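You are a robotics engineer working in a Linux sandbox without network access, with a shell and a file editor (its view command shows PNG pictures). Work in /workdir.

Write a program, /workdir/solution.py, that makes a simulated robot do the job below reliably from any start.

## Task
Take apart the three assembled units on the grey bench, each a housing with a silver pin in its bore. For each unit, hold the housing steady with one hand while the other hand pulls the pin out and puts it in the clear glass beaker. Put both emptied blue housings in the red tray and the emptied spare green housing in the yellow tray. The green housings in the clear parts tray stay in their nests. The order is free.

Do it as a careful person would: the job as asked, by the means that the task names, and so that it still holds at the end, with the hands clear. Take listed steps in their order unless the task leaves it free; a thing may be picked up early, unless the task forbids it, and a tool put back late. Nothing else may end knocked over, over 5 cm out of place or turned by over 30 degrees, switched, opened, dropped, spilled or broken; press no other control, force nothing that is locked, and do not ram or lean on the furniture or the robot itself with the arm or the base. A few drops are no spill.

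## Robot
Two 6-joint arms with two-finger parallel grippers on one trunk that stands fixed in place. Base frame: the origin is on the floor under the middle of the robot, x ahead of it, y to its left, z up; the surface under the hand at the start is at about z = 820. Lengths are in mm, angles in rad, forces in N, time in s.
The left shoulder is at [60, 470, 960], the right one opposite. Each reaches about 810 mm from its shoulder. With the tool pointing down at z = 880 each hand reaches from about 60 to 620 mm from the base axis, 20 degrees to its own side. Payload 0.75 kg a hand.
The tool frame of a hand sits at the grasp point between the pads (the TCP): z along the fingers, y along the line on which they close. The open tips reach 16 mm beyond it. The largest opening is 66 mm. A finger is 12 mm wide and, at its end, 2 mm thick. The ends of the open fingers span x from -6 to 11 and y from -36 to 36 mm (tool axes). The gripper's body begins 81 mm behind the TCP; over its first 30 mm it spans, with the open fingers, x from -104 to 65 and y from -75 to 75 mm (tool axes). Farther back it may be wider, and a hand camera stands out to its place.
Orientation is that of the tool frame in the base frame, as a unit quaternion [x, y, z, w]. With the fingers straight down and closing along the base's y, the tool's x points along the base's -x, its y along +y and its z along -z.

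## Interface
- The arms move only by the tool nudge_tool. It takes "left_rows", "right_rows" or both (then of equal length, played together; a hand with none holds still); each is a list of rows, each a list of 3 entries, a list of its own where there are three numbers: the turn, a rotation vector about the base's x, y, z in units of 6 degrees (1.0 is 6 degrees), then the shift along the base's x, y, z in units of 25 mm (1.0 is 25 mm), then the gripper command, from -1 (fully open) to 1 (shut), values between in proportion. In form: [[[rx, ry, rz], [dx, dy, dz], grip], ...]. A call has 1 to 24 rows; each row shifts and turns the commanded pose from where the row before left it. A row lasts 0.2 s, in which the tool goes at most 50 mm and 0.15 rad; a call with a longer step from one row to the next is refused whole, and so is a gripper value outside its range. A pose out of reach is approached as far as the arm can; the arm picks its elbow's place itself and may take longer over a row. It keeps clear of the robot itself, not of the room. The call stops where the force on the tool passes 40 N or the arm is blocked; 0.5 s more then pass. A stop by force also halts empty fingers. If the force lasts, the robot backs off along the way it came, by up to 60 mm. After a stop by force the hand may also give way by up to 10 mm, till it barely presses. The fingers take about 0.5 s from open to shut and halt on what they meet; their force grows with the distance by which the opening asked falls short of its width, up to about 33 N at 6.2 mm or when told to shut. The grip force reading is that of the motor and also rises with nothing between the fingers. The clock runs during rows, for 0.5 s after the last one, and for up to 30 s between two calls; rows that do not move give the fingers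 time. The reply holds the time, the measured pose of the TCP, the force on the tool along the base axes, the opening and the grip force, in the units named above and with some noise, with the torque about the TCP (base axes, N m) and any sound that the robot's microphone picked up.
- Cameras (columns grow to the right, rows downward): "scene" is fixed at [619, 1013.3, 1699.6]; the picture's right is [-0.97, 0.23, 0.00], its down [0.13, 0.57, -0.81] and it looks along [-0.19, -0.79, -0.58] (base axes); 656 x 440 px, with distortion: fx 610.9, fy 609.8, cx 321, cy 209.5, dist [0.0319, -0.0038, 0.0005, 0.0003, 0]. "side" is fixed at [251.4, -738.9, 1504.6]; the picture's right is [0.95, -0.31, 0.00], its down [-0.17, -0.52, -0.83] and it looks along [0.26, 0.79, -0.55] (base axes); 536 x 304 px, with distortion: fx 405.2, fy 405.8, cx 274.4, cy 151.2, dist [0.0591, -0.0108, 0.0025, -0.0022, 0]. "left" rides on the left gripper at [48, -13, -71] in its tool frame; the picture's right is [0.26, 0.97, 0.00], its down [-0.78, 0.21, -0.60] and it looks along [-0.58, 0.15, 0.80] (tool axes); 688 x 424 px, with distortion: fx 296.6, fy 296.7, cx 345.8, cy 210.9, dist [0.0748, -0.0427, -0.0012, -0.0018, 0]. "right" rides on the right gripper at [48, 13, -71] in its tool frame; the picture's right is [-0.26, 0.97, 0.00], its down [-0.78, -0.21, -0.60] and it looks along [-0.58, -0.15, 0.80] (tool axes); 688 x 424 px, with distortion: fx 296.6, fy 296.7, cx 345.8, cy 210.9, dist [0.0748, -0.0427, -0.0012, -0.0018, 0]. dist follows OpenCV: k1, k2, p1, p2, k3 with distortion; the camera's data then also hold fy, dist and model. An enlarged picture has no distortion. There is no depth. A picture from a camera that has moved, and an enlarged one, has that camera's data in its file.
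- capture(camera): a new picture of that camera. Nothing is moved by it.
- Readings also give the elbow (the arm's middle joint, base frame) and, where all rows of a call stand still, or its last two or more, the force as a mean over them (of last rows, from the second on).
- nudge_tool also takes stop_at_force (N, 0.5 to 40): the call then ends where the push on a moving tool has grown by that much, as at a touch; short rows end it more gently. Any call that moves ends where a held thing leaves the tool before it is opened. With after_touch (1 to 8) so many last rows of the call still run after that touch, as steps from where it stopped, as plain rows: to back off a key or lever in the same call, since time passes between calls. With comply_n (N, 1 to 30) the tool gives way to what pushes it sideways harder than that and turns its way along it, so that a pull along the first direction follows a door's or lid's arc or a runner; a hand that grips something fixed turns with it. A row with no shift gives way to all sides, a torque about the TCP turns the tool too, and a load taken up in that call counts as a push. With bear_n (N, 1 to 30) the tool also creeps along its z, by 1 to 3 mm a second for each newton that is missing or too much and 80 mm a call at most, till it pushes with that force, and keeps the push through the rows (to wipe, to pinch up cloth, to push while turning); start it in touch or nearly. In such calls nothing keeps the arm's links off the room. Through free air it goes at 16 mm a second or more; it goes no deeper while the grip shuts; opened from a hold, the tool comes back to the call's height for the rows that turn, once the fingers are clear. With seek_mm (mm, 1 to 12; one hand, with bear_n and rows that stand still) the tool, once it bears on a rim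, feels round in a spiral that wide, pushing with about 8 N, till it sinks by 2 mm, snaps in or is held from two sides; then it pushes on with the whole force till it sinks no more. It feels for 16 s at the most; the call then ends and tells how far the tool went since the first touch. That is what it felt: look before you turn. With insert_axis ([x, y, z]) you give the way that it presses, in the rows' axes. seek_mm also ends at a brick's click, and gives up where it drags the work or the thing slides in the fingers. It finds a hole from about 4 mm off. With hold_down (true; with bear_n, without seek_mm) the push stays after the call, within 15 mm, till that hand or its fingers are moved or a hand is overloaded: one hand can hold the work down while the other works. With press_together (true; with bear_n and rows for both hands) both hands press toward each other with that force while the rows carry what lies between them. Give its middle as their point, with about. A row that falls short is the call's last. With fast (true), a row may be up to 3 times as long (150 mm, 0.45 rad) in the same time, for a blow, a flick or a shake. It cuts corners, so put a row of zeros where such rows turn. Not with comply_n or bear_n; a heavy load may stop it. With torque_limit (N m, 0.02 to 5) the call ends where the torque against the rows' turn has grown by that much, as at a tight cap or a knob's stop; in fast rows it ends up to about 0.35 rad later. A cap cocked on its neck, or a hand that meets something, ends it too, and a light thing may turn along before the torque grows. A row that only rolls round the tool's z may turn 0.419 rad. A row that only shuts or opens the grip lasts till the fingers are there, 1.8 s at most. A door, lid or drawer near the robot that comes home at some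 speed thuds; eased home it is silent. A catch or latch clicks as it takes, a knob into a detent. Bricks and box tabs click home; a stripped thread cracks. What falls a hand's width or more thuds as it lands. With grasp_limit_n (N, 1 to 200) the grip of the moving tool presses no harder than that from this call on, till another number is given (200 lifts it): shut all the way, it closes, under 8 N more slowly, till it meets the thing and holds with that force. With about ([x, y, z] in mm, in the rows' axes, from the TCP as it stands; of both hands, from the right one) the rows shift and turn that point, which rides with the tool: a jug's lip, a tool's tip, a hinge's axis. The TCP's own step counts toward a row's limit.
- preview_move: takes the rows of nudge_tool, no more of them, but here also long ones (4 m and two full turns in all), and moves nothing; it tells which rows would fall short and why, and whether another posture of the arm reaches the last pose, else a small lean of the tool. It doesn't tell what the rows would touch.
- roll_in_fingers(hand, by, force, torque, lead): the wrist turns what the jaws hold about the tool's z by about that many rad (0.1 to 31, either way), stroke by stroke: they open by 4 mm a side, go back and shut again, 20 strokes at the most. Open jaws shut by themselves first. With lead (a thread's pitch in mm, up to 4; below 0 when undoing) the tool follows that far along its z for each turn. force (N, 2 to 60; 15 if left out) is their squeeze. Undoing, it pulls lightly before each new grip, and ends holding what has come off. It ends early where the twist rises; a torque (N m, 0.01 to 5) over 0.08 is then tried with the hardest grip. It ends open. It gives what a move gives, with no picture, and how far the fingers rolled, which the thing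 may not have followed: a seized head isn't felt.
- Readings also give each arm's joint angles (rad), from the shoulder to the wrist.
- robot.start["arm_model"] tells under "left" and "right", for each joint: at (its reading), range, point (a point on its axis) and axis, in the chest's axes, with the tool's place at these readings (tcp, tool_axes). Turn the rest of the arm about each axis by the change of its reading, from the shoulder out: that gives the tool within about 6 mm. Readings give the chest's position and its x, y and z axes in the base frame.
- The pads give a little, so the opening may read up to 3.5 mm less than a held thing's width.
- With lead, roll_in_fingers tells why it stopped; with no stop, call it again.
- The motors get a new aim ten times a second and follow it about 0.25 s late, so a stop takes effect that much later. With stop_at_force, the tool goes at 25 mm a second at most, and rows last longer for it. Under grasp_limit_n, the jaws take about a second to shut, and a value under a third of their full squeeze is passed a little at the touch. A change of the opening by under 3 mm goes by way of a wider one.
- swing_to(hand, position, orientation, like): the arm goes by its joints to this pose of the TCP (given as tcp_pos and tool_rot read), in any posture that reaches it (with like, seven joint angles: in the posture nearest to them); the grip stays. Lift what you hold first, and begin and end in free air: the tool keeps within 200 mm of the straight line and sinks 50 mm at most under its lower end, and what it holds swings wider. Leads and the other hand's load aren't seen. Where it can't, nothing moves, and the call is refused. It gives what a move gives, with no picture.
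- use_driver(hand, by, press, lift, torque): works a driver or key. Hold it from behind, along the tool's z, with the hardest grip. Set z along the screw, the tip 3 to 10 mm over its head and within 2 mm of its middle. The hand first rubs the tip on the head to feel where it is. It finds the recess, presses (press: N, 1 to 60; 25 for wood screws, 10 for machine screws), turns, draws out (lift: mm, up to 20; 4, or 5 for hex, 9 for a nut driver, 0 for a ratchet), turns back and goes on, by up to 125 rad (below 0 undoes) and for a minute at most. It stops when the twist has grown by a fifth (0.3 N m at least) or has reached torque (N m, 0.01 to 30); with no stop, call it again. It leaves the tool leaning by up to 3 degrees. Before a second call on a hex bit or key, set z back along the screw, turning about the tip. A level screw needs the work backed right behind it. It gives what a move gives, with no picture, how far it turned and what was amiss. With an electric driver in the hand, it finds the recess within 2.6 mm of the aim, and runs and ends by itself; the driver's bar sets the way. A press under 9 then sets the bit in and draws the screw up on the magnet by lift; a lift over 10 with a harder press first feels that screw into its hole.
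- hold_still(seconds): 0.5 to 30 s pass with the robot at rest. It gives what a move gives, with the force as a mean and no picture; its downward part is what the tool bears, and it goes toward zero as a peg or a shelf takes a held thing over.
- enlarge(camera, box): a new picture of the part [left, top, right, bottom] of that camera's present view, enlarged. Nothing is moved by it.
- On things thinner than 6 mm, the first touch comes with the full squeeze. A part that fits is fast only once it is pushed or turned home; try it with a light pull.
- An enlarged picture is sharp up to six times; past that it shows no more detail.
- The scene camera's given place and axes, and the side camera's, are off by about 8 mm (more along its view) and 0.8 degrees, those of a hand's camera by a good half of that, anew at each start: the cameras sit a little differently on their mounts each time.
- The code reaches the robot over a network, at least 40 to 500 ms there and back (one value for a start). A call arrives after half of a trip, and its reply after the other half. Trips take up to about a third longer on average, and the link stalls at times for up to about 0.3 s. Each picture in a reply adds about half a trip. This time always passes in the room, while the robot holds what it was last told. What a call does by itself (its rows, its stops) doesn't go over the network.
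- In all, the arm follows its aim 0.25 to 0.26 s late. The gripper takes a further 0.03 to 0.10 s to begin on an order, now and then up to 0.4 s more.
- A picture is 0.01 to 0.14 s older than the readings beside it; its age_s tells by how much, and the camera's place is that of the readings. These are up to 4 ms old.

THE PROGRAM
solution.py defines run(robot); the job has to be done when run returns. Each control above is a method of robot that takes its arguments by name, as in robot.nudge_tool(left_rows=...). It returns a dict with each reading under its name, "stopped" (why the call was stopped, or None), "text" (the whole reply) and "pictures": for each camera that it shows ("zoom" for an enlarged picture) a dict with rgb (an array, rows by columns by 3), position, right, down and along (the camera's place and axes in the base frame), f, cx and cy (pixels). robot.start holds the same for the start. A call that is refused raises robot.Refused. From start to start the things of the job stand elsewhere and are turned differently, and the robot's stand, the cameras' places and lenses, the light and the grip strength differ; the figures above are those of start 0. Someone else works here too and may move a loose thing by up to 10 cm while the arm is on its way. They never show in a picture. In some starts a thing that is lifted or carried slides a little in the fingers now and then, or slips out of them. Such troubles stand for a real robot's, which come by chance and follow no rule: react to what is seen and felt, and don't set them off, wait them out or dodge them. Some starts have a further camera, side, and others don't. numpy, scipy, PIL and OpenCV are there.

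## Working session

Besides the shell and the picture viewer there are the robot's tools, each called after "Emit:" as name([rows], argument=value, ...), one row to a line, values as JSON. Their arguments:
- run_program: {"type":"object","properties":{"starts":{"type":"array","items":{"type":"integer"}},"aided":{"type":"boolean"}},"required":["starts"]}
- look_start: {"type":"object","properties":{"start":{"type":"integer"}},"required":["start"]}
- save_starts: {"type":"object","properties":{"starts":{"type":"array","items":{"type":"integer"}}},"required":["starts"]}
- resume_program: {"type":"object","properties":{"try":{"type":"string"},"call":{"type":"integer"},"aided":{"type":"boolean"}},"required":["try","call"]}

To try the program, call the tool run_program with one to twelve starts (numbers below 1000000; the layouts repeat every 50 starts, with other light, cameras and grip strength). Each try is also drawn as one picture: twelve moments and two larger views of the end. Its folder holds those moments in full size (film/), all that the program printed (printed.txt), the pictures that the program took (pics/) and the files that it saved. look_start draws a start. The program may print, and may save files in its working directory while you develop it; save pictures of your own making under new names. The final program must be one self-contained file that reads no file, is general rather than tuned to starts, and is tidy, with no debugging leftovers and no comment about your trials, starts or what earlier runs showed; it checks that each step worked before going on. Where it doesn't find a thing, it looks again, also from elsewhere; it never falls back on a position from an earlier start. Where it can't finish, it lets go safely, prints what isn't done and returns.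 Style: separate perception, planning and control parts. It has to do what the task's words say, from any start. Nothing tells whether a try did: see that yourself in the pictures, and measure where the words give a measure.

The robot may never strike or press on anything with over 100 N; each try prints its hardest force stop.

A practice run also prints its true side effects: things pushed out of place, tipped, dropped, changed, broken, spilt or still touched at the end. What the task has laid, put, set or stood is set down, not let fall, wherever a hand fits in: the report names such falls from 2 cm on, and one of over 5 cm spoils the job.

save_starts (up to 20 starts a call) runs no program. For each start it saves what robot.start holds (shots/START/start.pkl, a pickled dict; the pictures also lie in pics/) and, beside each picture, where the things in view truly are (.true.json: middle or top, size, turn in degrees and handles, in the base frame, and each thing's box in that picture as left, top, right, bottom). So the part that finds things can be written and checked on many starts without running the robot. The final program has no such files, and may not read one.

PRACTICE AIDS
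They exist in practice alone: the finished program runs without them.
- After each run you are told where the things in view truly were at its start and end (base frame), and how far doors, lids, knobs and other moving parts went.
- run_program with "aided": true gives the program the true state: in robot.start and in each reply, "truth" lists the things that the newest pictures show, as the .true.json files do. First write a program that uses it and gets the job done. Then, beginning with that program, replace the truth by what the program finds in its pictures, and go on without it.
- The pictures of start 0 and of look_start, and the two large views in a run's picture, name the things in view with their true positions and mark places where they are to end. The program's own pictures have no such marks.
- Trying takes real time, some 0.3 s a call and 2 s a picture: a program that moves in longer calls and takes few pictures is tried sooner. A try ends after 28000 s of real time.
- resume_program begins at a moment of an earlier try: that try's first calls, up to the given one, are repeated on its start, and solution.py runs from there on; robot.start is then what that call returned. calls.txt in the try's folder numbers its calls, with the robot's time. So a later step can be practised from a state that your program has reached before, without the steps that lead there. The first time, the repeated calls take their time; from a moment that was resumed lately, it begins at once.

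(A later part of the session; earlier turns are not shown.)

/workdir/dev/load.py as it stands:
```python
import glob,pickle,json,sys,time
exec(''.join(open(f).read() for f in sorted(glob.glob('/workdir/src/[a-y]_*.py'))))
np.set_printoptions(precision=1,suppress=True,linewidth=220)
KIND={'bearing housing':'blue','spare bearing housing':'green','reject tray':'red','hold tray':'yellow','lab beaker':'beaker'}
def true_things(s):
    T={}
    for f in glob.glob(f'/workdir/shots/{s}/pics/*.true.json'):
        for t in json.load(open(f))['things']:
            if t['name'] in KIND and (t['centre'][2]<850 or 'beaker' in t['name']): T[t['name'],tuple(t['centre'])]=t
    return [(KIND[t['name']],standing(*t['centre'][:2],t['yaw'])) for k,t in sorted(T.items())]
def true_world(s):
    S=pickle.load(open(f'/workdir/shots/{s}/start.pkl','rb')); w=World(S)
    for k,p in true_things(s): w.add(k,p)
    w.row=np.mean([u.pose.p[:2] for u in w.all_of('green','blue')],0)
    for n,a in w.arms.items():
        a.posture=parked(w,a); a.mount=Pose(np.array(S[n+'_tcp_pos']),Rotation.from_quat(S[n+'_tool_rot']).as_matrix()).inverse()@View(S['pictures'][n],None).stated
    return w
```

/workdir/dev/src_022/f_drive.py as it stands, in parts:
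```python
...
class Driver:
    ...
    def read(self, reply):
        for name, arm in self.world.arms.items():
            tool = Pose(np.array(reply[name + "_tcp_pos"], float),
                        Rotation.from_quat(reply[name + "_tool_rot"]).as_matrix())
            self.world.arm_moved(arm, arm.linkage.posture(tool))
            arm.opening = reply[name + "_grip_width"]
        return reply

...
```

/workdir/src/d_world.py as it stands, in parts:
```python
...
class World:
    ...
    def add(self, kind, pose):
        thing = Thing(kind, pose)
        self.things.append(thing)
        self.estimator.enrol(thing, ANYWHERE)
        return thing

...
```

```bash
cd /workdir; cat src/g_task.py
```

```text
# ======================================================================================
# Control: the steps of the job
# ======================================================================================

# The left hand's fingertips, heading and tilt for looking round; the right hand mirrors them.
LOOKOUTS = (((330, 120, 1000), -20, 0), ((330, -20, 990), -65, 20), ((380, 260, 990), -85, 25))
LOOKOUT_SHIFTS = ((0, 0, 0), (45, 35, 15), (-30, -35, 30))  # each survey looks from elsewhere
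SEARCH_PLACES, SEARCH_REACH = box((310, 470, 630), (-270, -90, 90, 270), [BENCH]), 95.0
MOST_SLIDE = 18.0  # how far a load may have slid in the fingers
MOST_ATTEMPTS, MOST_STEPS = 8, 36


class Job:
    def __init__(self, robot):
        self.world = World(robot.start)
        self.driver = Driver(robot, self.world)
        self.arms = list(self.world.arms.values())
        self.surveys = 0

    # ---- Getting about and looking ----

    def travel(self, arm, pose):
        if length(arm.pose.p - pose.p) > 12 or length(turn_between(arm.pose.R, pose.R)) > 4:
            self.driver.fly(arm, route(self.world, arm, arm.posture_for(pose)))

    def park(self, arm):
        self.driver.retreat(arm)
        if np.abs(arm.posture - parked(self.world, arm)).max() > 8:
            self.driver.fly(arm, route(self.world, arm, parked(self.world, arm)))

    def look_round(self, arm):
        self.park(self.world.other(arm))
        views, shift = [], LOOKOUT_SHIFTS[self.surveys % len(LOOKOUT_SHIFTS)]
        for tips, heading, tilt in LOOKOUTS:
            self.travel(arm, hand_pose(np.add(tips, shift) * [1, arm.side, 1], heading * arm.side, tilt, TIPS))
            views.append(self.driver.picture(arm.name))
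        self.park(arm)
        return views

    def survey(self):
        """Look at the bench with all cameras; the first survey also measures the hand cameras' mounts."""
        world = self.world
        own_views = {arm: self.look_round(arm) for arm in self.arms if not arm.load}
        views = [self.driver.look(name) for name in world.cameras]
        for arm, own in own_views.items():
            if not self.surveys:
                arm.mount, _ = fit_mount(own, arm.mount)
            present = arm.posture
            for view in own:
                world.arm_moved(arm, view.posture)
                world.observe(view)
            world.arm_moved(arm, present)
            views += own
        world.find_beaker(views)
        self.surveys += 1
        if world.row is None and world.all_of(*TRAY_FOR):
            world.row = np.mean([unit.pose.p[:2] for unit in world.all_of(*TRAY_FOR)], 0)

    def close_ups(self, point, reach):
        return [self.driver.close_up(name, point, reach) for name in self.world.cameras]

    def look_into_beaker(self):
        """Find how the pins lie in the beaker; False if it is not where it was."""
        rims = [self.world.follow_beaker(view, beaker) for beaker in self.world.all_of("beaker")
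                for view in self.close_ups(beaker.pose.p + 55 * UP, 85)]
        if any(rims):
            self.world.follow_dropped(list(filter(None, rims)))
        return any(rims)

    def take_stock(self):
        """Notice what has been moved, and search for what the fixed cameras do not show."""
        world = self.world
        if self.surveys:
            self.clear_hands()
            views = [self.driver.look(name) for name in world.cameras]
            needed = world.all_of(*TRAY_FOR.values()) + world.waiting()
            unchecked = [thing for thing in world.things if thing.seen_in is None and not thing.carried]
            if self.look_into_beaker() and all(thing.seen_in in views for thing in needed + unchecked):
                return
        for _ in LOOKOUT_SHIFTS:
            self.survey()
            if not world.missing() or self.surveys > len(LOOKOUT_SHIFTS):
                break
        self.look_into_beaker()

    def search_round(self, pin, places):
        """Look round these places of the bench for a pin; True if it was found."""
        best, found = CLEAR_PIN, False
        for middle in places:
            evidence, lie = self.world.fit_stray(pin, self.close_ups(middle, SEARCH_REACH + 30), middle, SEARCH_REACH)
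            if evidence > best:
                best, found, pin.lie = evidence, True, lie
            if evidence > SURE_PIN:
                break
        return found

    def look_beside_beaker(self, pin):
        """A pin that does not show in the beaker is hidden behind the others, unless it lies outside."""
        if self.search_round(pin, [self.world.the("beaker").footing.p]):
            self.world.dropped.remove(pin)
            self.world.strays.append(pin)
        pin.located = True

    def search_for(self, pin):
        """Look for a fallen pin in the bore below where it slipped, then farther and farther round."""
        place = pin.footing.p
        for housing in self.world.all_of(pin.colour):
            if (not housing.with_pin and length(housing.pose.p - place) < 40
                    and bore_evidence(self.close_ups(housing.pose.p + 30 * UP, 85), housing) > CLEAR_PIN):
                housing.with_pin = True
                self.world.strays.remove(pin)
                return
        pin.located = self.search_round(pin, [place] + sorted(SEARCH_PLACES, key=lambda other: length(other - place)))

    def watch(self, arm, thing, planned):
        """Look with a hand's camera; the thing must still be where the plan has it."""
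        view = self.driver.look(arm.name)
        change = planned.change_to(thing.footing)
        if length(change[3:]) > 14 or length(change[:3]) > 8:
            raise Setback(f"the {thing} has been moved")
        return view

    def confirm(self, arm, thing, planned, poses, views_wanted=1):
        """Look from one pose after another till enough views have measured a thing."""
        views = []
        for pose in poses:
            if views_wanted:
                self.travel(arm, pose)
                views.append(self.watch(arm, thing, planned))
                views_wanted -= (thing.seen_in if thing.sort == "tray" else thing.measured_in) is views[-1]
        if thing.seen_in not in views:
            raise Setback(f"the {arm.name} hand's camera does not show the {thing}")

    def arrive(self, arm, thing, planned, pose):
        """Travel to a pose before a thing, and make sure of the thing's place."""
        self.confirm(arm, thing, planned, [pose] + lookouts(self.world, arm, pose, planned.p + 10 * UP))
        self.travel(arm, pose)

    # ---- Gripping and letting go ----

    def reach_for(self, reach, thing, held=False):
        arm, planned = reach.arm, thing.footing
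        hover, near, grasp = reach.stops
        self.driver.aim_opening(arm, reach.opening)
        self.arrive(arm, thing, planned, planned @ hover)
        self.driver.advance(arm, thing.footing @ near, within=3.0, step=12.0)
        if self.watch(arm, thing, planned) is not thing.seen_in and not held:
            raise Setback(f"the {thing} is no longer before the {arm.name} hand")
        self.driver.advance(arm, thing.footing @ grasp, within=1.5)

    def shut_on(self, arm, width, what):
        """Grip with full force, but close no farther than that needs: a miss then flings nothing away."""
        before = arm.opening
        if self.driver.set_opening(arm, width - 8.5, shut=True) > width + 4:  # on the wider part below
            self.driver.set_opening(arm, before)
            self.driver.go(arm, arm.pose.shifted(3 * UP), within=1.5, step=3.0)
            self.driver.set_opening(arm, width - 8.5, shut=True)
        if not grips(arm, width):
            raise Setback(f"the {arm.name} hand missed the {what}")

    def let_go(self, arm):
        """Open a hand that carries nothing, and take it out the way it came."""
        if not arm.load and self.driver.shut[arm]:
            self.driver.set_opening(arm, min(FULL_OPENING, max(arm.opening + 20, PIN_OPENING)))
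        self.driver.retreat(arm)

    def release(self, arm, opening):
        """Let go of the load, and see where it has come to rest."""
        self.world.unload(arm)
        self.driver.set_opening(arm, opening)
        self.driver.retreat(arm)
        self.driver.look(arm.name)

    def clear_hands(self):
        for arm in sorted(self.arms, key=lambda arm: -arm.pose.p[2]):
            self.let_go(arm)
            self.park(arm)

    def put_aside(self, arm, load):
        """Stand a load on the bench, where either hand can take it up anew."""
        placing = plan_put_aside(self.world, arm, load)
        if not placing:
            raise Setback(f"the {arm.name} hand has no place for its load")
        above, down = placing.stops
        self.travel(arm, above)
        self.driver.advance(arm, down.shifted(MOST_SLIDE * UP), within=3.0)
        self.driver.lower(arm, down)
        self.release(arm, load.width + 12)

    # ---- Taking a unit apart ----

    def slide(self, parting):
        unit, arm = parting.unit, parting.slide.arm
        self.reach_for(parting.slide, unit)
        self.shut_on(arm, 2 * BOSS_RADIUS[unit.kind], "housing")
        grip = arm.pose.inverse() @ unit.footing
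        try:
            self.driver.go(arm, parting.footing @ grip.inverse(), within=2.0, step=6.0)
        finally:
            slid = arm.pose @ grip
            self.world.put(unit, standing(*slid.p[:2], slid.yaw), NUDGED)
            self.driver.trail[arm] = [unit.footing @ stop for stop in parting.slide.stops[:-1]]
        self.let_go(arm)
        self.driver.look(arm.name)

    def hold(self, reach, unit):
        self.reach_for(reach, unit)
        self.driver.touch_down(reach.arm, 4.5)
        self.world.estimator.loosen(unit, NUDGED)
        self.shut_on(reach.arm, FLANGE_WIDTH, "flange")
        unit.base = unit.base.turned(wrap(in_line_with(unit.footing, reach.arm.pose).yaw - unit.pose.yaw) * UP, unit.base.p)

    def pull(self, reach, unit):
        arm = reach.arm
        self.reach_for(reach, unit, held=True)
        self.shut_on(arm, 2 * PIN_RADIUS, "pin")
        grasp, lifted, away = (unit.footing @ pose for pose in [reach.stops[-1]] + reach.exits)
        unit.with_pin, arm.load = False, Load(unit.kind, reach.stops[-1].inverse())
        try:
            self.driver.go(arm, arm.pose.shifted(lifted.p - grasp.p), within=5.0, step=5.0)
        except Setback:
            if arm.load:  # the pin is not clear of the bore, so it is left there
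                unit.with_pin, arm.load = True, None
            raise
        self.driver.trail[arm] = [away]
        self.driver.retreat(arm)

    def plan_drop(self, arm, load, beside_other=False):
        spots = drop_spots(self.world.dropped, load.blocked)
        return plan_drop(self.world, arm, load.colour, load.grip, spots, beside_other)

    def drop(self, arm, load, reach=None):
        reach, beaker = reach or self.plan_drop(arm, load), self.world.the("beaker")
        if not reach:
            raise Setback(f"the {arm.name} hand cannot reach the beaker")
        planned = beaker.footing
        looks = lookouts(self.world, arm, reach.stops[1], planned.p + BEAKER_HEIGHT * UP)
        self.confirm(arm, beaker, planned, looks, views_wanted=2)
        before, above, inside, down = (standing(*beaker.pose.p[:2]) @ stop for stop in reach.stops)
        self.travel(arm, before)
        self.driver.advance(arm, above, within=3.0, step=12.0)
        self.driver.advance(arm, above.varied(above.change_to(inside) / 3), within=3.0)
        if self.driver.lower(arm, inside) or self.driver.lower(arm, down):
            load.blocked += (bearing((reach.stops[-1] @ load.grip).p),)
            foot = (arm.pose @ load.grip).p[2] - BENCH
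            if foot > (45, 62, 75, 85)[min(3, len(load.blocked) - 1)]:
                raise Setback("the pin meets another in the beaker")
        self.release(arm, reach.opening)

    def take_apart(self, _units):
        parting = PartingPlanner(self.world).next()
        if not parting:
            raise Setback("no unit can be reached with both hands")
        if parting.slide:
            self.slide(parting)
            return
        holder, puller = parting.hold.arm, parting.pull.arm
        self.hold(parting.hold, parting.unit)
        self.pull(parting.pull, parting.unit)
        dropping = self.plan_drop(puller, puller.load, beside_other=True)
        if dropping:
            self.drop(puller, puller.load, dropping)
        self.park(puller)
        self.let_go(holder)
        self.driver.look(holder.name)

    def fetch(self, pin):
        """Take up a pin that has fallen on the bench; if that fails, it is searched for anew."""
        reach, planned, pin.located = plan_fetch(self.world, pin), pin.footing, False
        if not reach:
            raise Setback("a fallen pin cannot be reached")
        arm = reach.arm
        self.driver.aim_opening(arm, reach.opening)
        self.travel(arm, planned @ reach.stops[0])
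        evidence, lie = self.world.fit_stray(pin, [self.driver.look(arm.name)], planned.p, 12.0, ("housing",))
        if evidence < 2 * FAINT_PIN or lie[3:] @ pin.lie[3:] < 0.96:
            raise Setback(f"the {arm.name} hand's camera does not show the fallen pin as expected")
        pin.lie = lie
        _, near, grasp = (pin.footing @ stop for stop in reach.stops)
        self.driver.advance(arm, near, within=3.0, step=12.0)
        self.driver.advance(arm, grasp, within=1.5)
        self.shut_on(arm, 2 * PIN_RADIUS, "pin")
        self.world.strays.remove(pin)
        foot = max(pin.pose(1), pin.pose(-1), key=lambda end: length(end.p - grasp.place(PADS)))
        self.lift(arm, Load(pin.colour, grasp.inverse() @ foot))
        self.drop(arm, arm.load)

    # ---- Clearing a housing away ----

    def lift(self, arm, load):
        arm.load, self.driver.trail[arm] = load, [arm.pose.shifted(65 * UP)]
        self.driver.retreat(arm)

    def clear_away(self, housing):
        pick = plan_pick_up(self.world, housing)
        if not pick:
            raise Setback(f"a {housing} cannot be taken to its tray")
        self.reach_for(pick, housing)
        self.shut_on(pick.arm, 2 * BOSS_RADIUS[housing.kind], "housing")
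        housing.carried = True
        self.lift(pick.arm, Load(housing.kind, pick.stops[-1].inverse(), housing))
        self.set_down(pick.arm, pick.arm.load)

    def set_down(self, arm, load):
        tray = self.world.the(TRAY_FOR[load.colour])
        placing, planned = plan_set_down(self.world, arm, load.housing, load.grip), tray.footing
        if not placing:
            raise Setback(f"the {arm.name} hand cannot reach the {tray}")
        self.arrive(arm, tray, planned, planned @ placing.stops[0])
        _, above, down = (tray.footing @ stop for stop in placing.stops)
        self.driver.advance(arm, above, within=4.0, step=12.0)
        self.driver.advance(arm, down.shifted(MOST_SLIDE * UP), within=2.0)
        self.driver.lower(arm, down)
        self.release(arm, placing.opening)

    # ---- The whole job ----

    def open_steps(self):
        """The steps that can come next, each as (method, *arguments), the most pressing first."""
        world = self.world
        for arm in self.arms:
            if arm.load:
                return [(step, arm, arm.load)
                        for step in (self.set_down if arm.load.housing else self.drop, self.put_aside)]
        units = tuple(housing for housing in world.waiting() if housing.with_pin)
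        return ([(self.look_beside_beaker, pin) for pin in world.dropped if not pin.located]
                + [(self.fetch if pin.located else self.search_for, pin) for pin in world.strays]
                + [(self.clear_away, housing) for housing in world.waiting() if not housing.with_pin]
                + [(self.take_apart, units)] * bool(units))

    def work(self):
        """Go on till nothing is left to try. A step that keeps failing makes way for the others."""
        attempts = collections.Counter()
        for _ in range(MOST_STEPS):
            with contextlib.suppress(Setback):
                self.take_stock()
                steps = [step for step in self.open_steps() if attempts[step] < MOST_ATTEMPTS]
                if not steps:
                    return
                method, *arguments = step = min(steps, key=lambda step: attempts[step] // 4)
                attempts[step] += 1
                method(*arguments)

    def finish(self):
        """Leave the hands empty and clear, however far the job has got."""
        for arm in self.arms * 2:
            with contextlib.suppress(Setback):
                self.clear_hands()
                if arm.load:
                    self.put_aside(arm, arm.load)
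                    self.park(arm)

    def undone(self):
        """What is left of the job, in words."""
        world = self.world
        notes = [f"a {Thing(kind, None)} was not found" for kind in world.missing()]
        notes += [f"a {housing} " + ("still has its pin" if housing.with_pin else "is not in its tray")
                  for housing in world.waiting()]
        notes += [f"a {housing} was not seen in its tray" for housing in world.all_of(*TRAY_FOR)
                  if housing.seen_in is None and housing not in world.waiting()]
        notes += ["a pin fell and is not in the beaker" for _ in world.strays]
        return notes + [f"the {arm.name} hand still holds a part" for arm in self.arms if arm.load]


def run(robot):
    job = Job(robot)
    job.work()
    job.finish()
    for note in job.undone():
        print("Not done:", note)
```

```bash
cd /workdir; ls runs | tail -14; cat dev/tr.sh; grep -n -B6 -A6 'SETBACK' runs/024_start120/trace.txt | cut -c1-220 | head -120
```

```text
023_start65
023_start66
024_start100
024_start102
024_start104
024_start107
024_start109
024_start111
024_start113
024_start118
024_start120
024_start122
024_start124
024_start129
#!/bin/bash
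# tr.sh run [from] : short trace
awk -v f=${2:-0} '{n=substr($1,2)+0} n>=f || $1 !~ /^\[/' /workdir/runs/$1*/trace.txt | grep -v 'REACH_FOR\|CONFIRM\|~~~\|\^\^\|r = f(\|in g$' | sed -E 's/ \[[-0-9. ]+\] d\[/ [/g; s/  +/ /g; s/\[ /[/g' | cut -c1-${3:-170}
96-[117]   go left x1 1.4 [ 0.   1.4 -0.3]
97-[118]   see left #118 red [ 606.6 -140.1  821.3] d[ 5.6 -3.1] y-0 | blue [416.6  33.5 819.4] d[3.6 1.5] y-1
98-[119]   go left x1 1.4 [ 0.8 -0.9  0.7]
99-[120]   opening left 16.5 -> 24.4
100-[122] DROP left  left cpu 42
101-[124]   see left #124 red? [ 606.6 -140.1  821.3] d[ 5.6 -3.1] y-0
102:[124] SETBACK the left hand's camera does not show the beaker
103-[124] TAKE_STOCK cpu 43
104-[126]   opening right 66.0 -> 65.8
105-[130]   see fixed #130 red [ 606.6 -140.2  821.3] d[ 5.6 -3.2] y-0 | yellow [635.8 216.8 820.6] d[8.8 4.8] y1 | blue [416.7  33.3 819.5] d[2.7 1.3] y-1 | blue? [ 586.  -100.2  822.7] d[ 5.  -1.2] y1 | green [415.  16
106-[131]   pins [('b', [8, -16, 31], 1)] 1 [0.53]  true [([8, -15, 32], 0)]
107-[131] DROP left  cpu 45
108-[133]   see left #133 red [ 606.6 -140.1  821.4] d[ 5.6 -3.1] y-0 | yellow [635.6 216.6 820.5] d[8.6 4.6] y1 | blue? [ 586.  -100.2  822.7] d[ 5.  -1.2] y1
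109-[135]   see left #135 red [ 606.4 -139.9  821.3] d[ 5.4 -2.9] y-0 | yellow [635.6 216.5 820.4] d[8.6 4.5] y1 | blue [586.3 -99.5 822.7] d[ 5.3 -0.5] y0 | beaker [515.   31.8 820.4] d[ 5.2 -0.2]
110-[138]   go left x2 1.9 [ 0.  -0.1 -1.8]
111-[139]   go left x1 1.1 [ 0.2  0.4 -1. ]
112-[141]   go left x2 3.9 [-0.  -0.2  3.9]
113-[142]   lower 26.9 foot 99
114:[142] SETBACK the pin meets another in the beaker
115-[142] TAKE_STOCK cpu 47
116-[147]   see fixed #147 red [ 606.4 -139.9  821.2] d[ 5.4 -2.9] y-0 | yellow [635.5 216.1 820.5] d[8.5 4.1] y1 | blue [416.2  33.5 819.6] d[2.2 1.5] y-2 | blue? [586.3 -99.5 822.7] d[ 5.3 -0.5] y0 | green [414.6 162.9
117-[148]   pins [('b', [8, -15, 32], 1)] 1 [0.54]  true [([8, -15, 32], 0)]
118-[148] DROP left  cpu 49
119-[150]   see left #150 red [ 606.5 -140.   821.2] d[ 5.5 -3. ] y-0
120-[152]   see left #152 red? [ 606.3 -139.9  821.2] d[ 5.3 -2.9] y-0 | blue? [586.2 -99.5 822.7] d[ 5.2 -0.5] y1 | beaker [515.   31.9 820.5] d[ 5.2 -0.1]
--
190-[243]   see fixed #243 red [ 606.3 -139.1  821.1] d[ 5.3 -2.1] y-0 | yellow [634.4 215.6 820.9] d[7.4 3.6] y0 | blue [ 622.6 -160.1  823. ] d[ 7.6 -2.1] y-1 | green [416.  161.  819.2] d[4. 3.] y0 | beaker [520.1  38
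191-[244]   pins [('b', [7, -16, 32], 0), ('b', [2, 15, 32], 2), ('g', [-17, -3, 28], 0)] 1 [0.74, 0.53, 0.42, 0.51, 0.5]  true [([7, -16, 32], 0), ([2, 13, 32], 0), ([-17, -5, 28], 0)]
192-[244] CLEAR_AWAY green cpu 87
193-[246]   see left #246 red? [ 606.3 -139.   821.1] d[ 5.3 -2. ] y-0 | yellow [634.2 215.9 820.9] d[7.2 3.9] y0 | blue [ 622.5 -160.1  823. ] d[ 7.5 -2.1] y-1 | green [416.1 161.1 819.3] d[4.1 3.1] y0
194-[247]   go left x1 2.2 [-1.6 -1.2 -0.9]
195-[248]   see left #248 red [ 606.3 -139.1  821.1] d[ 5.3 -2.1] y-0 | yellow [634.3 215.7 820.9] d[7.3 3.7] y0 | blue [ 622.5 -160.   823. ] d[ 7.5 -2. ] y-1
196:[248] SETBACK the green housing is no longer before the left hand
197-[248] TAKE_STOCK cpu 91
198-[251]   put green [416.1 161.1 819.3] -> [353.9 176.3 819.3] 88
199-[251]   see fixed #251 red [ 606.4 -139.1  821.1] d[ 5.4 -2.1] y-0 | yellow [634.4 215.7 820.9] d[7.4 3.7] y0 | blue [ 622.6 -160.1  823.1] d[ 7.6 -2.1] y-1 | green [353.8 175.7 819.3] d[2.8 2.7] y-1 | beaker [520.3 
200-[252]   pins [('b', [7, -17, 32], 1), ('b', [2, 15, 32], 0), ('g', [-17, -4, 28], 0)] 1 [0.73, 0.53, 0.41, 0.51, 0.41]  true [([7, -16, 32], 0), ([2, 13, 32], 0), ([-17, -5, 28], 0)]
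201-[252] CLEAR_AWAY green cpu 102
202-[254]   see left #254 red? [ 606.3 -139.   821.1] d[ 5.3 -2. ] y-0 | yellow [634.3 215.7 820.9] d[7.3 3.7] y0 | green [353.9 176.  819.6] d[2.9 3. ] y-1
```

```bash
cd /workdir; cat src/[a-y]_*.py > /tmp/clean.py; awk 'length>110{print FILENAME": "FNR": "length}' src/[a-y]_*.py | wc -l;  awk 'length>120{print FILENAME": "FNR": "length}' src/[a-y]_*.py; python - <<'E'
import ast,re,collections
s=open('/tmp/clean.py').read()
t=ast.parse(s)
names=collections.Counter(re.findall(r'[A-Za-z_][A-Za-z_0-9]*',s))
defs=set()
for n in ast.walk(t):
    if isinstance(n,(ast.FunctionDef,ast.ClassDef)): defs.add(n.name)
    elif isinstance(n,ast.Name) and isinstance(n.ctx,ast.Store): defs.add(n.id)
    elif isinstance(n,ast.Attribute) and isinstance(n.ctx,ast.Store): defs.add(n.attr)
    elif isinstance(n,ast.arg): defs.add(n.arg)
    elif isinstance(n,ast.alias): defs.add(n.asname or n.name)
print([d for d in defs if names[d]<2])
# unused args/locals per function
for f in ast.walk(t):
    if isinstance(f,ast.FunctionDef):
        loads={n.id for n in ast.walk(f) if isinstance(n,ast.Name) and isinstance(n.ctx,ast.Load)}
        st={n.id for n in ast.walk(f) if isinstance(n,ast.Name) and isinstance(n.ctx,ast.Store)}|{a.arg for a in f.args.args}
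        u=st-loads-{'_','self'}
        if u: print(f.name,u)
E
python -m pyflakes /tmp/clean.py 2>&1 | head; python -m pycodestyle --version 2>&1 | head -1; awk 'length>110{print FILENAME":"FNR": "$0}' src/[a-y]_*.py | cut -c1-60
```

```text
46
src/e_plan.py: 80: 124
src/e_plan.py: 532: 126
src/g_task.py: 211: 124
['_units', '__matmul__', '__str__', 'BORE_RADIUS']
take_apart {'_units'}
python3.13: No module named pyflakes
python3.13: No module named pycodestyle
src/a_head.py:157:     return [np.vstack([np.linspace(ring, 
src/a_head.py:219:         spans = [hand + 0.1 * wrist + 0.3
src/c_glass.py:56:     votes = np.minimum(darkness(view.pixe
src/c_glass.py:59:     lines = view.pixels(pose.place(RIM))[
src/c_glass.py:67:     sighting = Sighting(view, [RIM], view
src/c_glass.py:74: FAINT_PIN, CLEAR_PIN, SURE_PIN = 0.15, 0.
src/c_glass.py:78:     """Polylines for each lie as seen fro
src/c_glass.py:89:             for line in [np.vstack([near,
src/c_glass.py:102:         self.field = np.pad(square / (np
src/c_glass.py:140:         return np.concatenate([np.mean([
src/c_glass.py:149:             noise = random.normal(0, spr
src/c_glass.py:223:     """The best lie for a pin that lies 
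src/c_glass.py:226:     for guesses, freedom in ((lying, [1,
src/d_world.py:44:         return self.linkage.posture(pose.
src/d_world.py:241:             housing.with_pin or not any(
src/d_world.py:335:         is_new = len(self.all_of(colour)
src/d_world.py:391:             _, evidence, lie, group = ma
src/d_world.py:409:         _, evidence, lie = fit_on_bench(
src/e_plan.py:19:         count = int(max(length(second - fi
src/e_plan.py:80:     return max(0, 40 - posture[2]) / 10 + 
src/e_plan.py:142:         """The strain and risk of a strai
src/e_plan.py:219:     """The cheapest result of work_out(*d
src/e_plan.py:260:     for rank, (lean, back, up) in enumera
src/e_plan.py:261:         hover = grasp.turned(lean * grasp
src/e_plan.py:283:     return standing(*footing.p[:2], footi
src/e_plan.py:312:         leaving = room.cost([grasp] + exi
src/e_plan.py:344:     levels = {spot: likely_level(spot, pi
src/e_plan.py:430:     return [(hand_pose(point, heading, ti
src/e_plan.py:462:         return min(filter(None, (in_place
src/e_plan.py:465:         return min((cost for arm in self.
src/e_plan.py:471:             pull = hold and plan_pull(sel
src/e_plan.py:487:             for dx, dy, twist in itertool
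src/e_plan.py:508:                 reach.cost += room.cost([
src/e_plan.py:522:     more_to_come = any(not tray.holds(oth
src/e_plan.py:525:         return Reach(arm, [footing.invers
src/e_plan.py:528:     for x, y in itertools.product((0, -12
src/e_plan.py:532:             stops = [down.shifted((TRAY_H
src/e_plan.py:545:             placing = plan_set_down(world
src/e_plan.py:571:     for rest, ahead, aside, heading in it
src/f_drive.py:15:             np.array([0.19, 0.59, 0.31, 0
src/f_drive.py:66:             self.aim[arm], stopped = func
src/f_drive.py:121:         """Go down in short stages, so a
src/g_task.py:35:             self.travel(arm, hand_pose(np.
src/g_task.py:90:             evidence, lie = self.world.fit
src/g_task.py:113:         pin.located = self.search_round(p
src/g_task.py:211:         unit.base = unit.base.turned(wrap
```

```bash
cd /workdir; grep -l CRASH runs/*/trace.txt 2>/dev/null; for f in $(grep -l CRASH runs/*/trace.txt); do grep -A40 CRASH $f | grep -E '^[A-Za-z.]*(Error|error)' | cut -c1-160; done; echo; grep -h SETBACK runs/0{18,19,20,21,24}_*/trace.txt | sed -E 's/^\[[0-9]+\] //; s/(left|right)/X/' | cut -c1-90 | sort | uniq -c | sort -rn; cat dev/ed.py; sed -n 1,30p dev/t_plan.py
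```

```text
runs/011_start0/trace.txt
runs/012_start0/trace.txt

     16 SETBACK the X hand did not get to its place
     12 SETBACK the pin meets another in the beaker
      8 SETBACK the blue housing has been moved
      8 SETBACK a fallen pin cannot be reached
      6 SETBACK the X hand's camera does not show the beaker
      4 SETBACK the green housing is no longer before the X hand
      3 SETBACK the blue housing is no longer before the X hand
      3 SETBACK the X hand lost its load
      2 SETBACK the X hand's camera does not show the green housing
      2 SETBACK the X hand missed the housing
      2 SETBACK the X arm was stopped in row 8 (left hand): the held thing left the tool; the comm
      1 SETBACK the X arm was stopped in row 3 (right hand): the force on the tool passed its limi
      1 SETBACK the X arm was stopped in row 1 (right hand): the force on the tool passed its limi
def edit(p, *pairs):
    p='/workdir/'+p; s=open(p).read()
    for a,b in pairs:
        assert s.count(a)==1,(p,a,s.count(a))
        s=s.replace(a,b)
    open(p,'w').write(s)
def between(p, start, end, new):
    p='/workdir/'+p; s=open(p).read()
    assert s.count(start)==1,(p,start,s.count(start))
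    i=s.index(start); j=s.index(end,i+1) if end else len(s)
    open(p,'w').write(s[:i]+new+s[j:])
exec(open('/workdir/dev/load.py').read())
def desc(r,f): 
    g=f@r.stops[-1]; z=g.R[:,2]; return f'{r.arm.name[0].upper()} t{np.degrees(np.arccos(-z[2])):.0f} e{min(r.arm.posture_for(f@p)[2] for p in list(r.stops)+list(r.exits)):.0f}'
for s in eval(sys.argv[1]):
    w=true_world(s); t0=time.time(); B=w.the('beaker').pose.p
    for a in w.arms.values(): a.mount=Pose(np.array([48,-13*a.side,-71.]),Rotation.from_matrix(np.array([[.26*a.side,.97,0],[-.78,.21*a.side,-.6],[-.58,.15*a.side,.8]]).T).as_matrix())
    print(s,'beaker',B[:2],[int(length((B-a.linkage.shoulder)[:2])) for a in w.arms.values()],flush=True)
    for it in range(int(sys.argv[2]) if sys.argv[2:] else 3):
        pp=PartingPlanner(w); P=pp.next()
        if not P: print('   STUCK',[(u.kind,u.pose.p[:2]) for u in pp.units],[(k[0],k[1].name,list(v)) for k,v in pp.tilt_costs.items()]); break
        u=P.unit; hold,pull=P.hold,P.pull
        if P.slide: print(f'   slide {u.kind} {u.pose.p[:2]} -> {P.footing.p[:2]} {P.footing.yaw:.0f} {desc(P.slide,u.footing)} {time.time()-t0:.0f}s'); w.put(u,P.footing,NUDGED)
        f=u.footing
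        hold.arm.posture=hold.arm.posture_for(f@hold.stops[-1]); hold.arm.opening=48; g=pull.stops[-1].inverse()
        d2=plan_drop(w,pull.arm,u.kind,g,drop_spots(w.dropped),True)
        d=plan_drop(w,pull.arm,u.kind,g,drop_spots(w.dropped),False); u.with_pin=False
        pull.arm.load=Load(u.kind,g); pull.arm.opening=24; L=lookouts(w,pull.arm,d.stops[1],B+94*UP); pull.arm.load=None; hold.arm.posture=parked(hold.arm)
        ft=(d.stops[-1]@g).p; w.dropped.append(Pin(u.kind,np.r_[18*ft[:2]/length(ft[:2]),3.5+PIN_LENGTH[u.kind]/2,UP]))
        line=f'   {u.kind:5s} hold {desc(hold,f)} | pull {desc(pull,f)} | drop {desc(d,standing(*B[:2]))} f{ft[2]:.0f} {"" if d2 else "GO"} L{len(L)}'
        if sys.argv[2:]: print(line); continue
        pk=plan_pick_up(w,u)
        if not pk: print(line,' NO PICK'); w.things.remove(u); continue
        g=pk.stops[-1].inverse(); sd=plan_set_down(w,pk.arm,u,g); tf=w.the(TRAY_FOR[u.kind]).footing
        print(line,f'| pick {desc(pk,f)} set {desc(sd,tf)}',flush=True); w.put(u,tf@sd.stops[-1]@g,NUDGED)
```

```bash
cd /workdir; grep -c 'did not get to its place\|cannot be reached' runs/0{18,19,20,21,22,23,24}_*/trace.txt | grep -v ':0'; grep -c "does not show the beaker" runs/0{18,19,20,21,22,23,24}_*/trace.txt | grep -v ':0'; cat dev/load.py
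```

```text
runs/019_start17/trace.txt:6
runs/019_start21/trace.txt:3
runs/020_start25/trace.txt:6
runs/020_start67/trace.txt:1
runs/021_start25/trace.txt:8
runs/022_start50/trace.txt:9
runs/022_start54/trace.txt:4
runs/022_start58/trace.txt:8
runs/023_start53/trace.txt:12
runs/019_start11/trace.txt:1
runs/019_start12/trace.txt:2
runs/020_start23/trace.txt:1
runs/020_start29/trace.txt:1
runs/022_start54/trace.txt:8
runs/022_start59/trace.txt:8
runs/023_start55/trace.txt:1
runs/024_start120/trace.txt:1
import glob,pickle,json,sys,time
exec(''.join(open(f).read() for f in sorted(glob.glob('/workdir/src/[a-y]_*.py'))))
np.set_printoptions(precision=1,suppress=True,linewidth=220)
KIND={'bearing housing':'blue','spare bearing housing':'green','reject tray':'red','hold tray':'yellow','lab beaker':'beaker'}
def true_things(s):
    T={}
    for f in glob.glob(f'/workdir/shots/{s}/pics/*.true.json'):
        for t in json.load(open(f))['things']:
            if t['name'] in KIND and (t['centre'][2]<850 or 'beaker' in t['name']): T[t['name'],tuple(t['centre'])]=t
    return [(KIND[t['name']],standing(*t['centre'][:2],t['yaw'])) for k,t in sorted(T.items())]
def true_world(s):
    S=pickle.load(open(f'/workdir/shots/{s}/start.pkl','rb')); w=World(S)
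    for k,p in true_things(s): w.add(k,p)
    w.row=np.mean([u.pose.p[:2] for u in w.all_of('green','blue')],0)
    for n,a in w.arms.items():
        a.posture=parked(w,a); a.mount=Pose(np.array(S[n+'_tcp_pos']),Rotation.from_quat(S[n+'_tool_rot']).as_matrix()).inverse()@View(S['pictures'][n],None).stated
    return w
```

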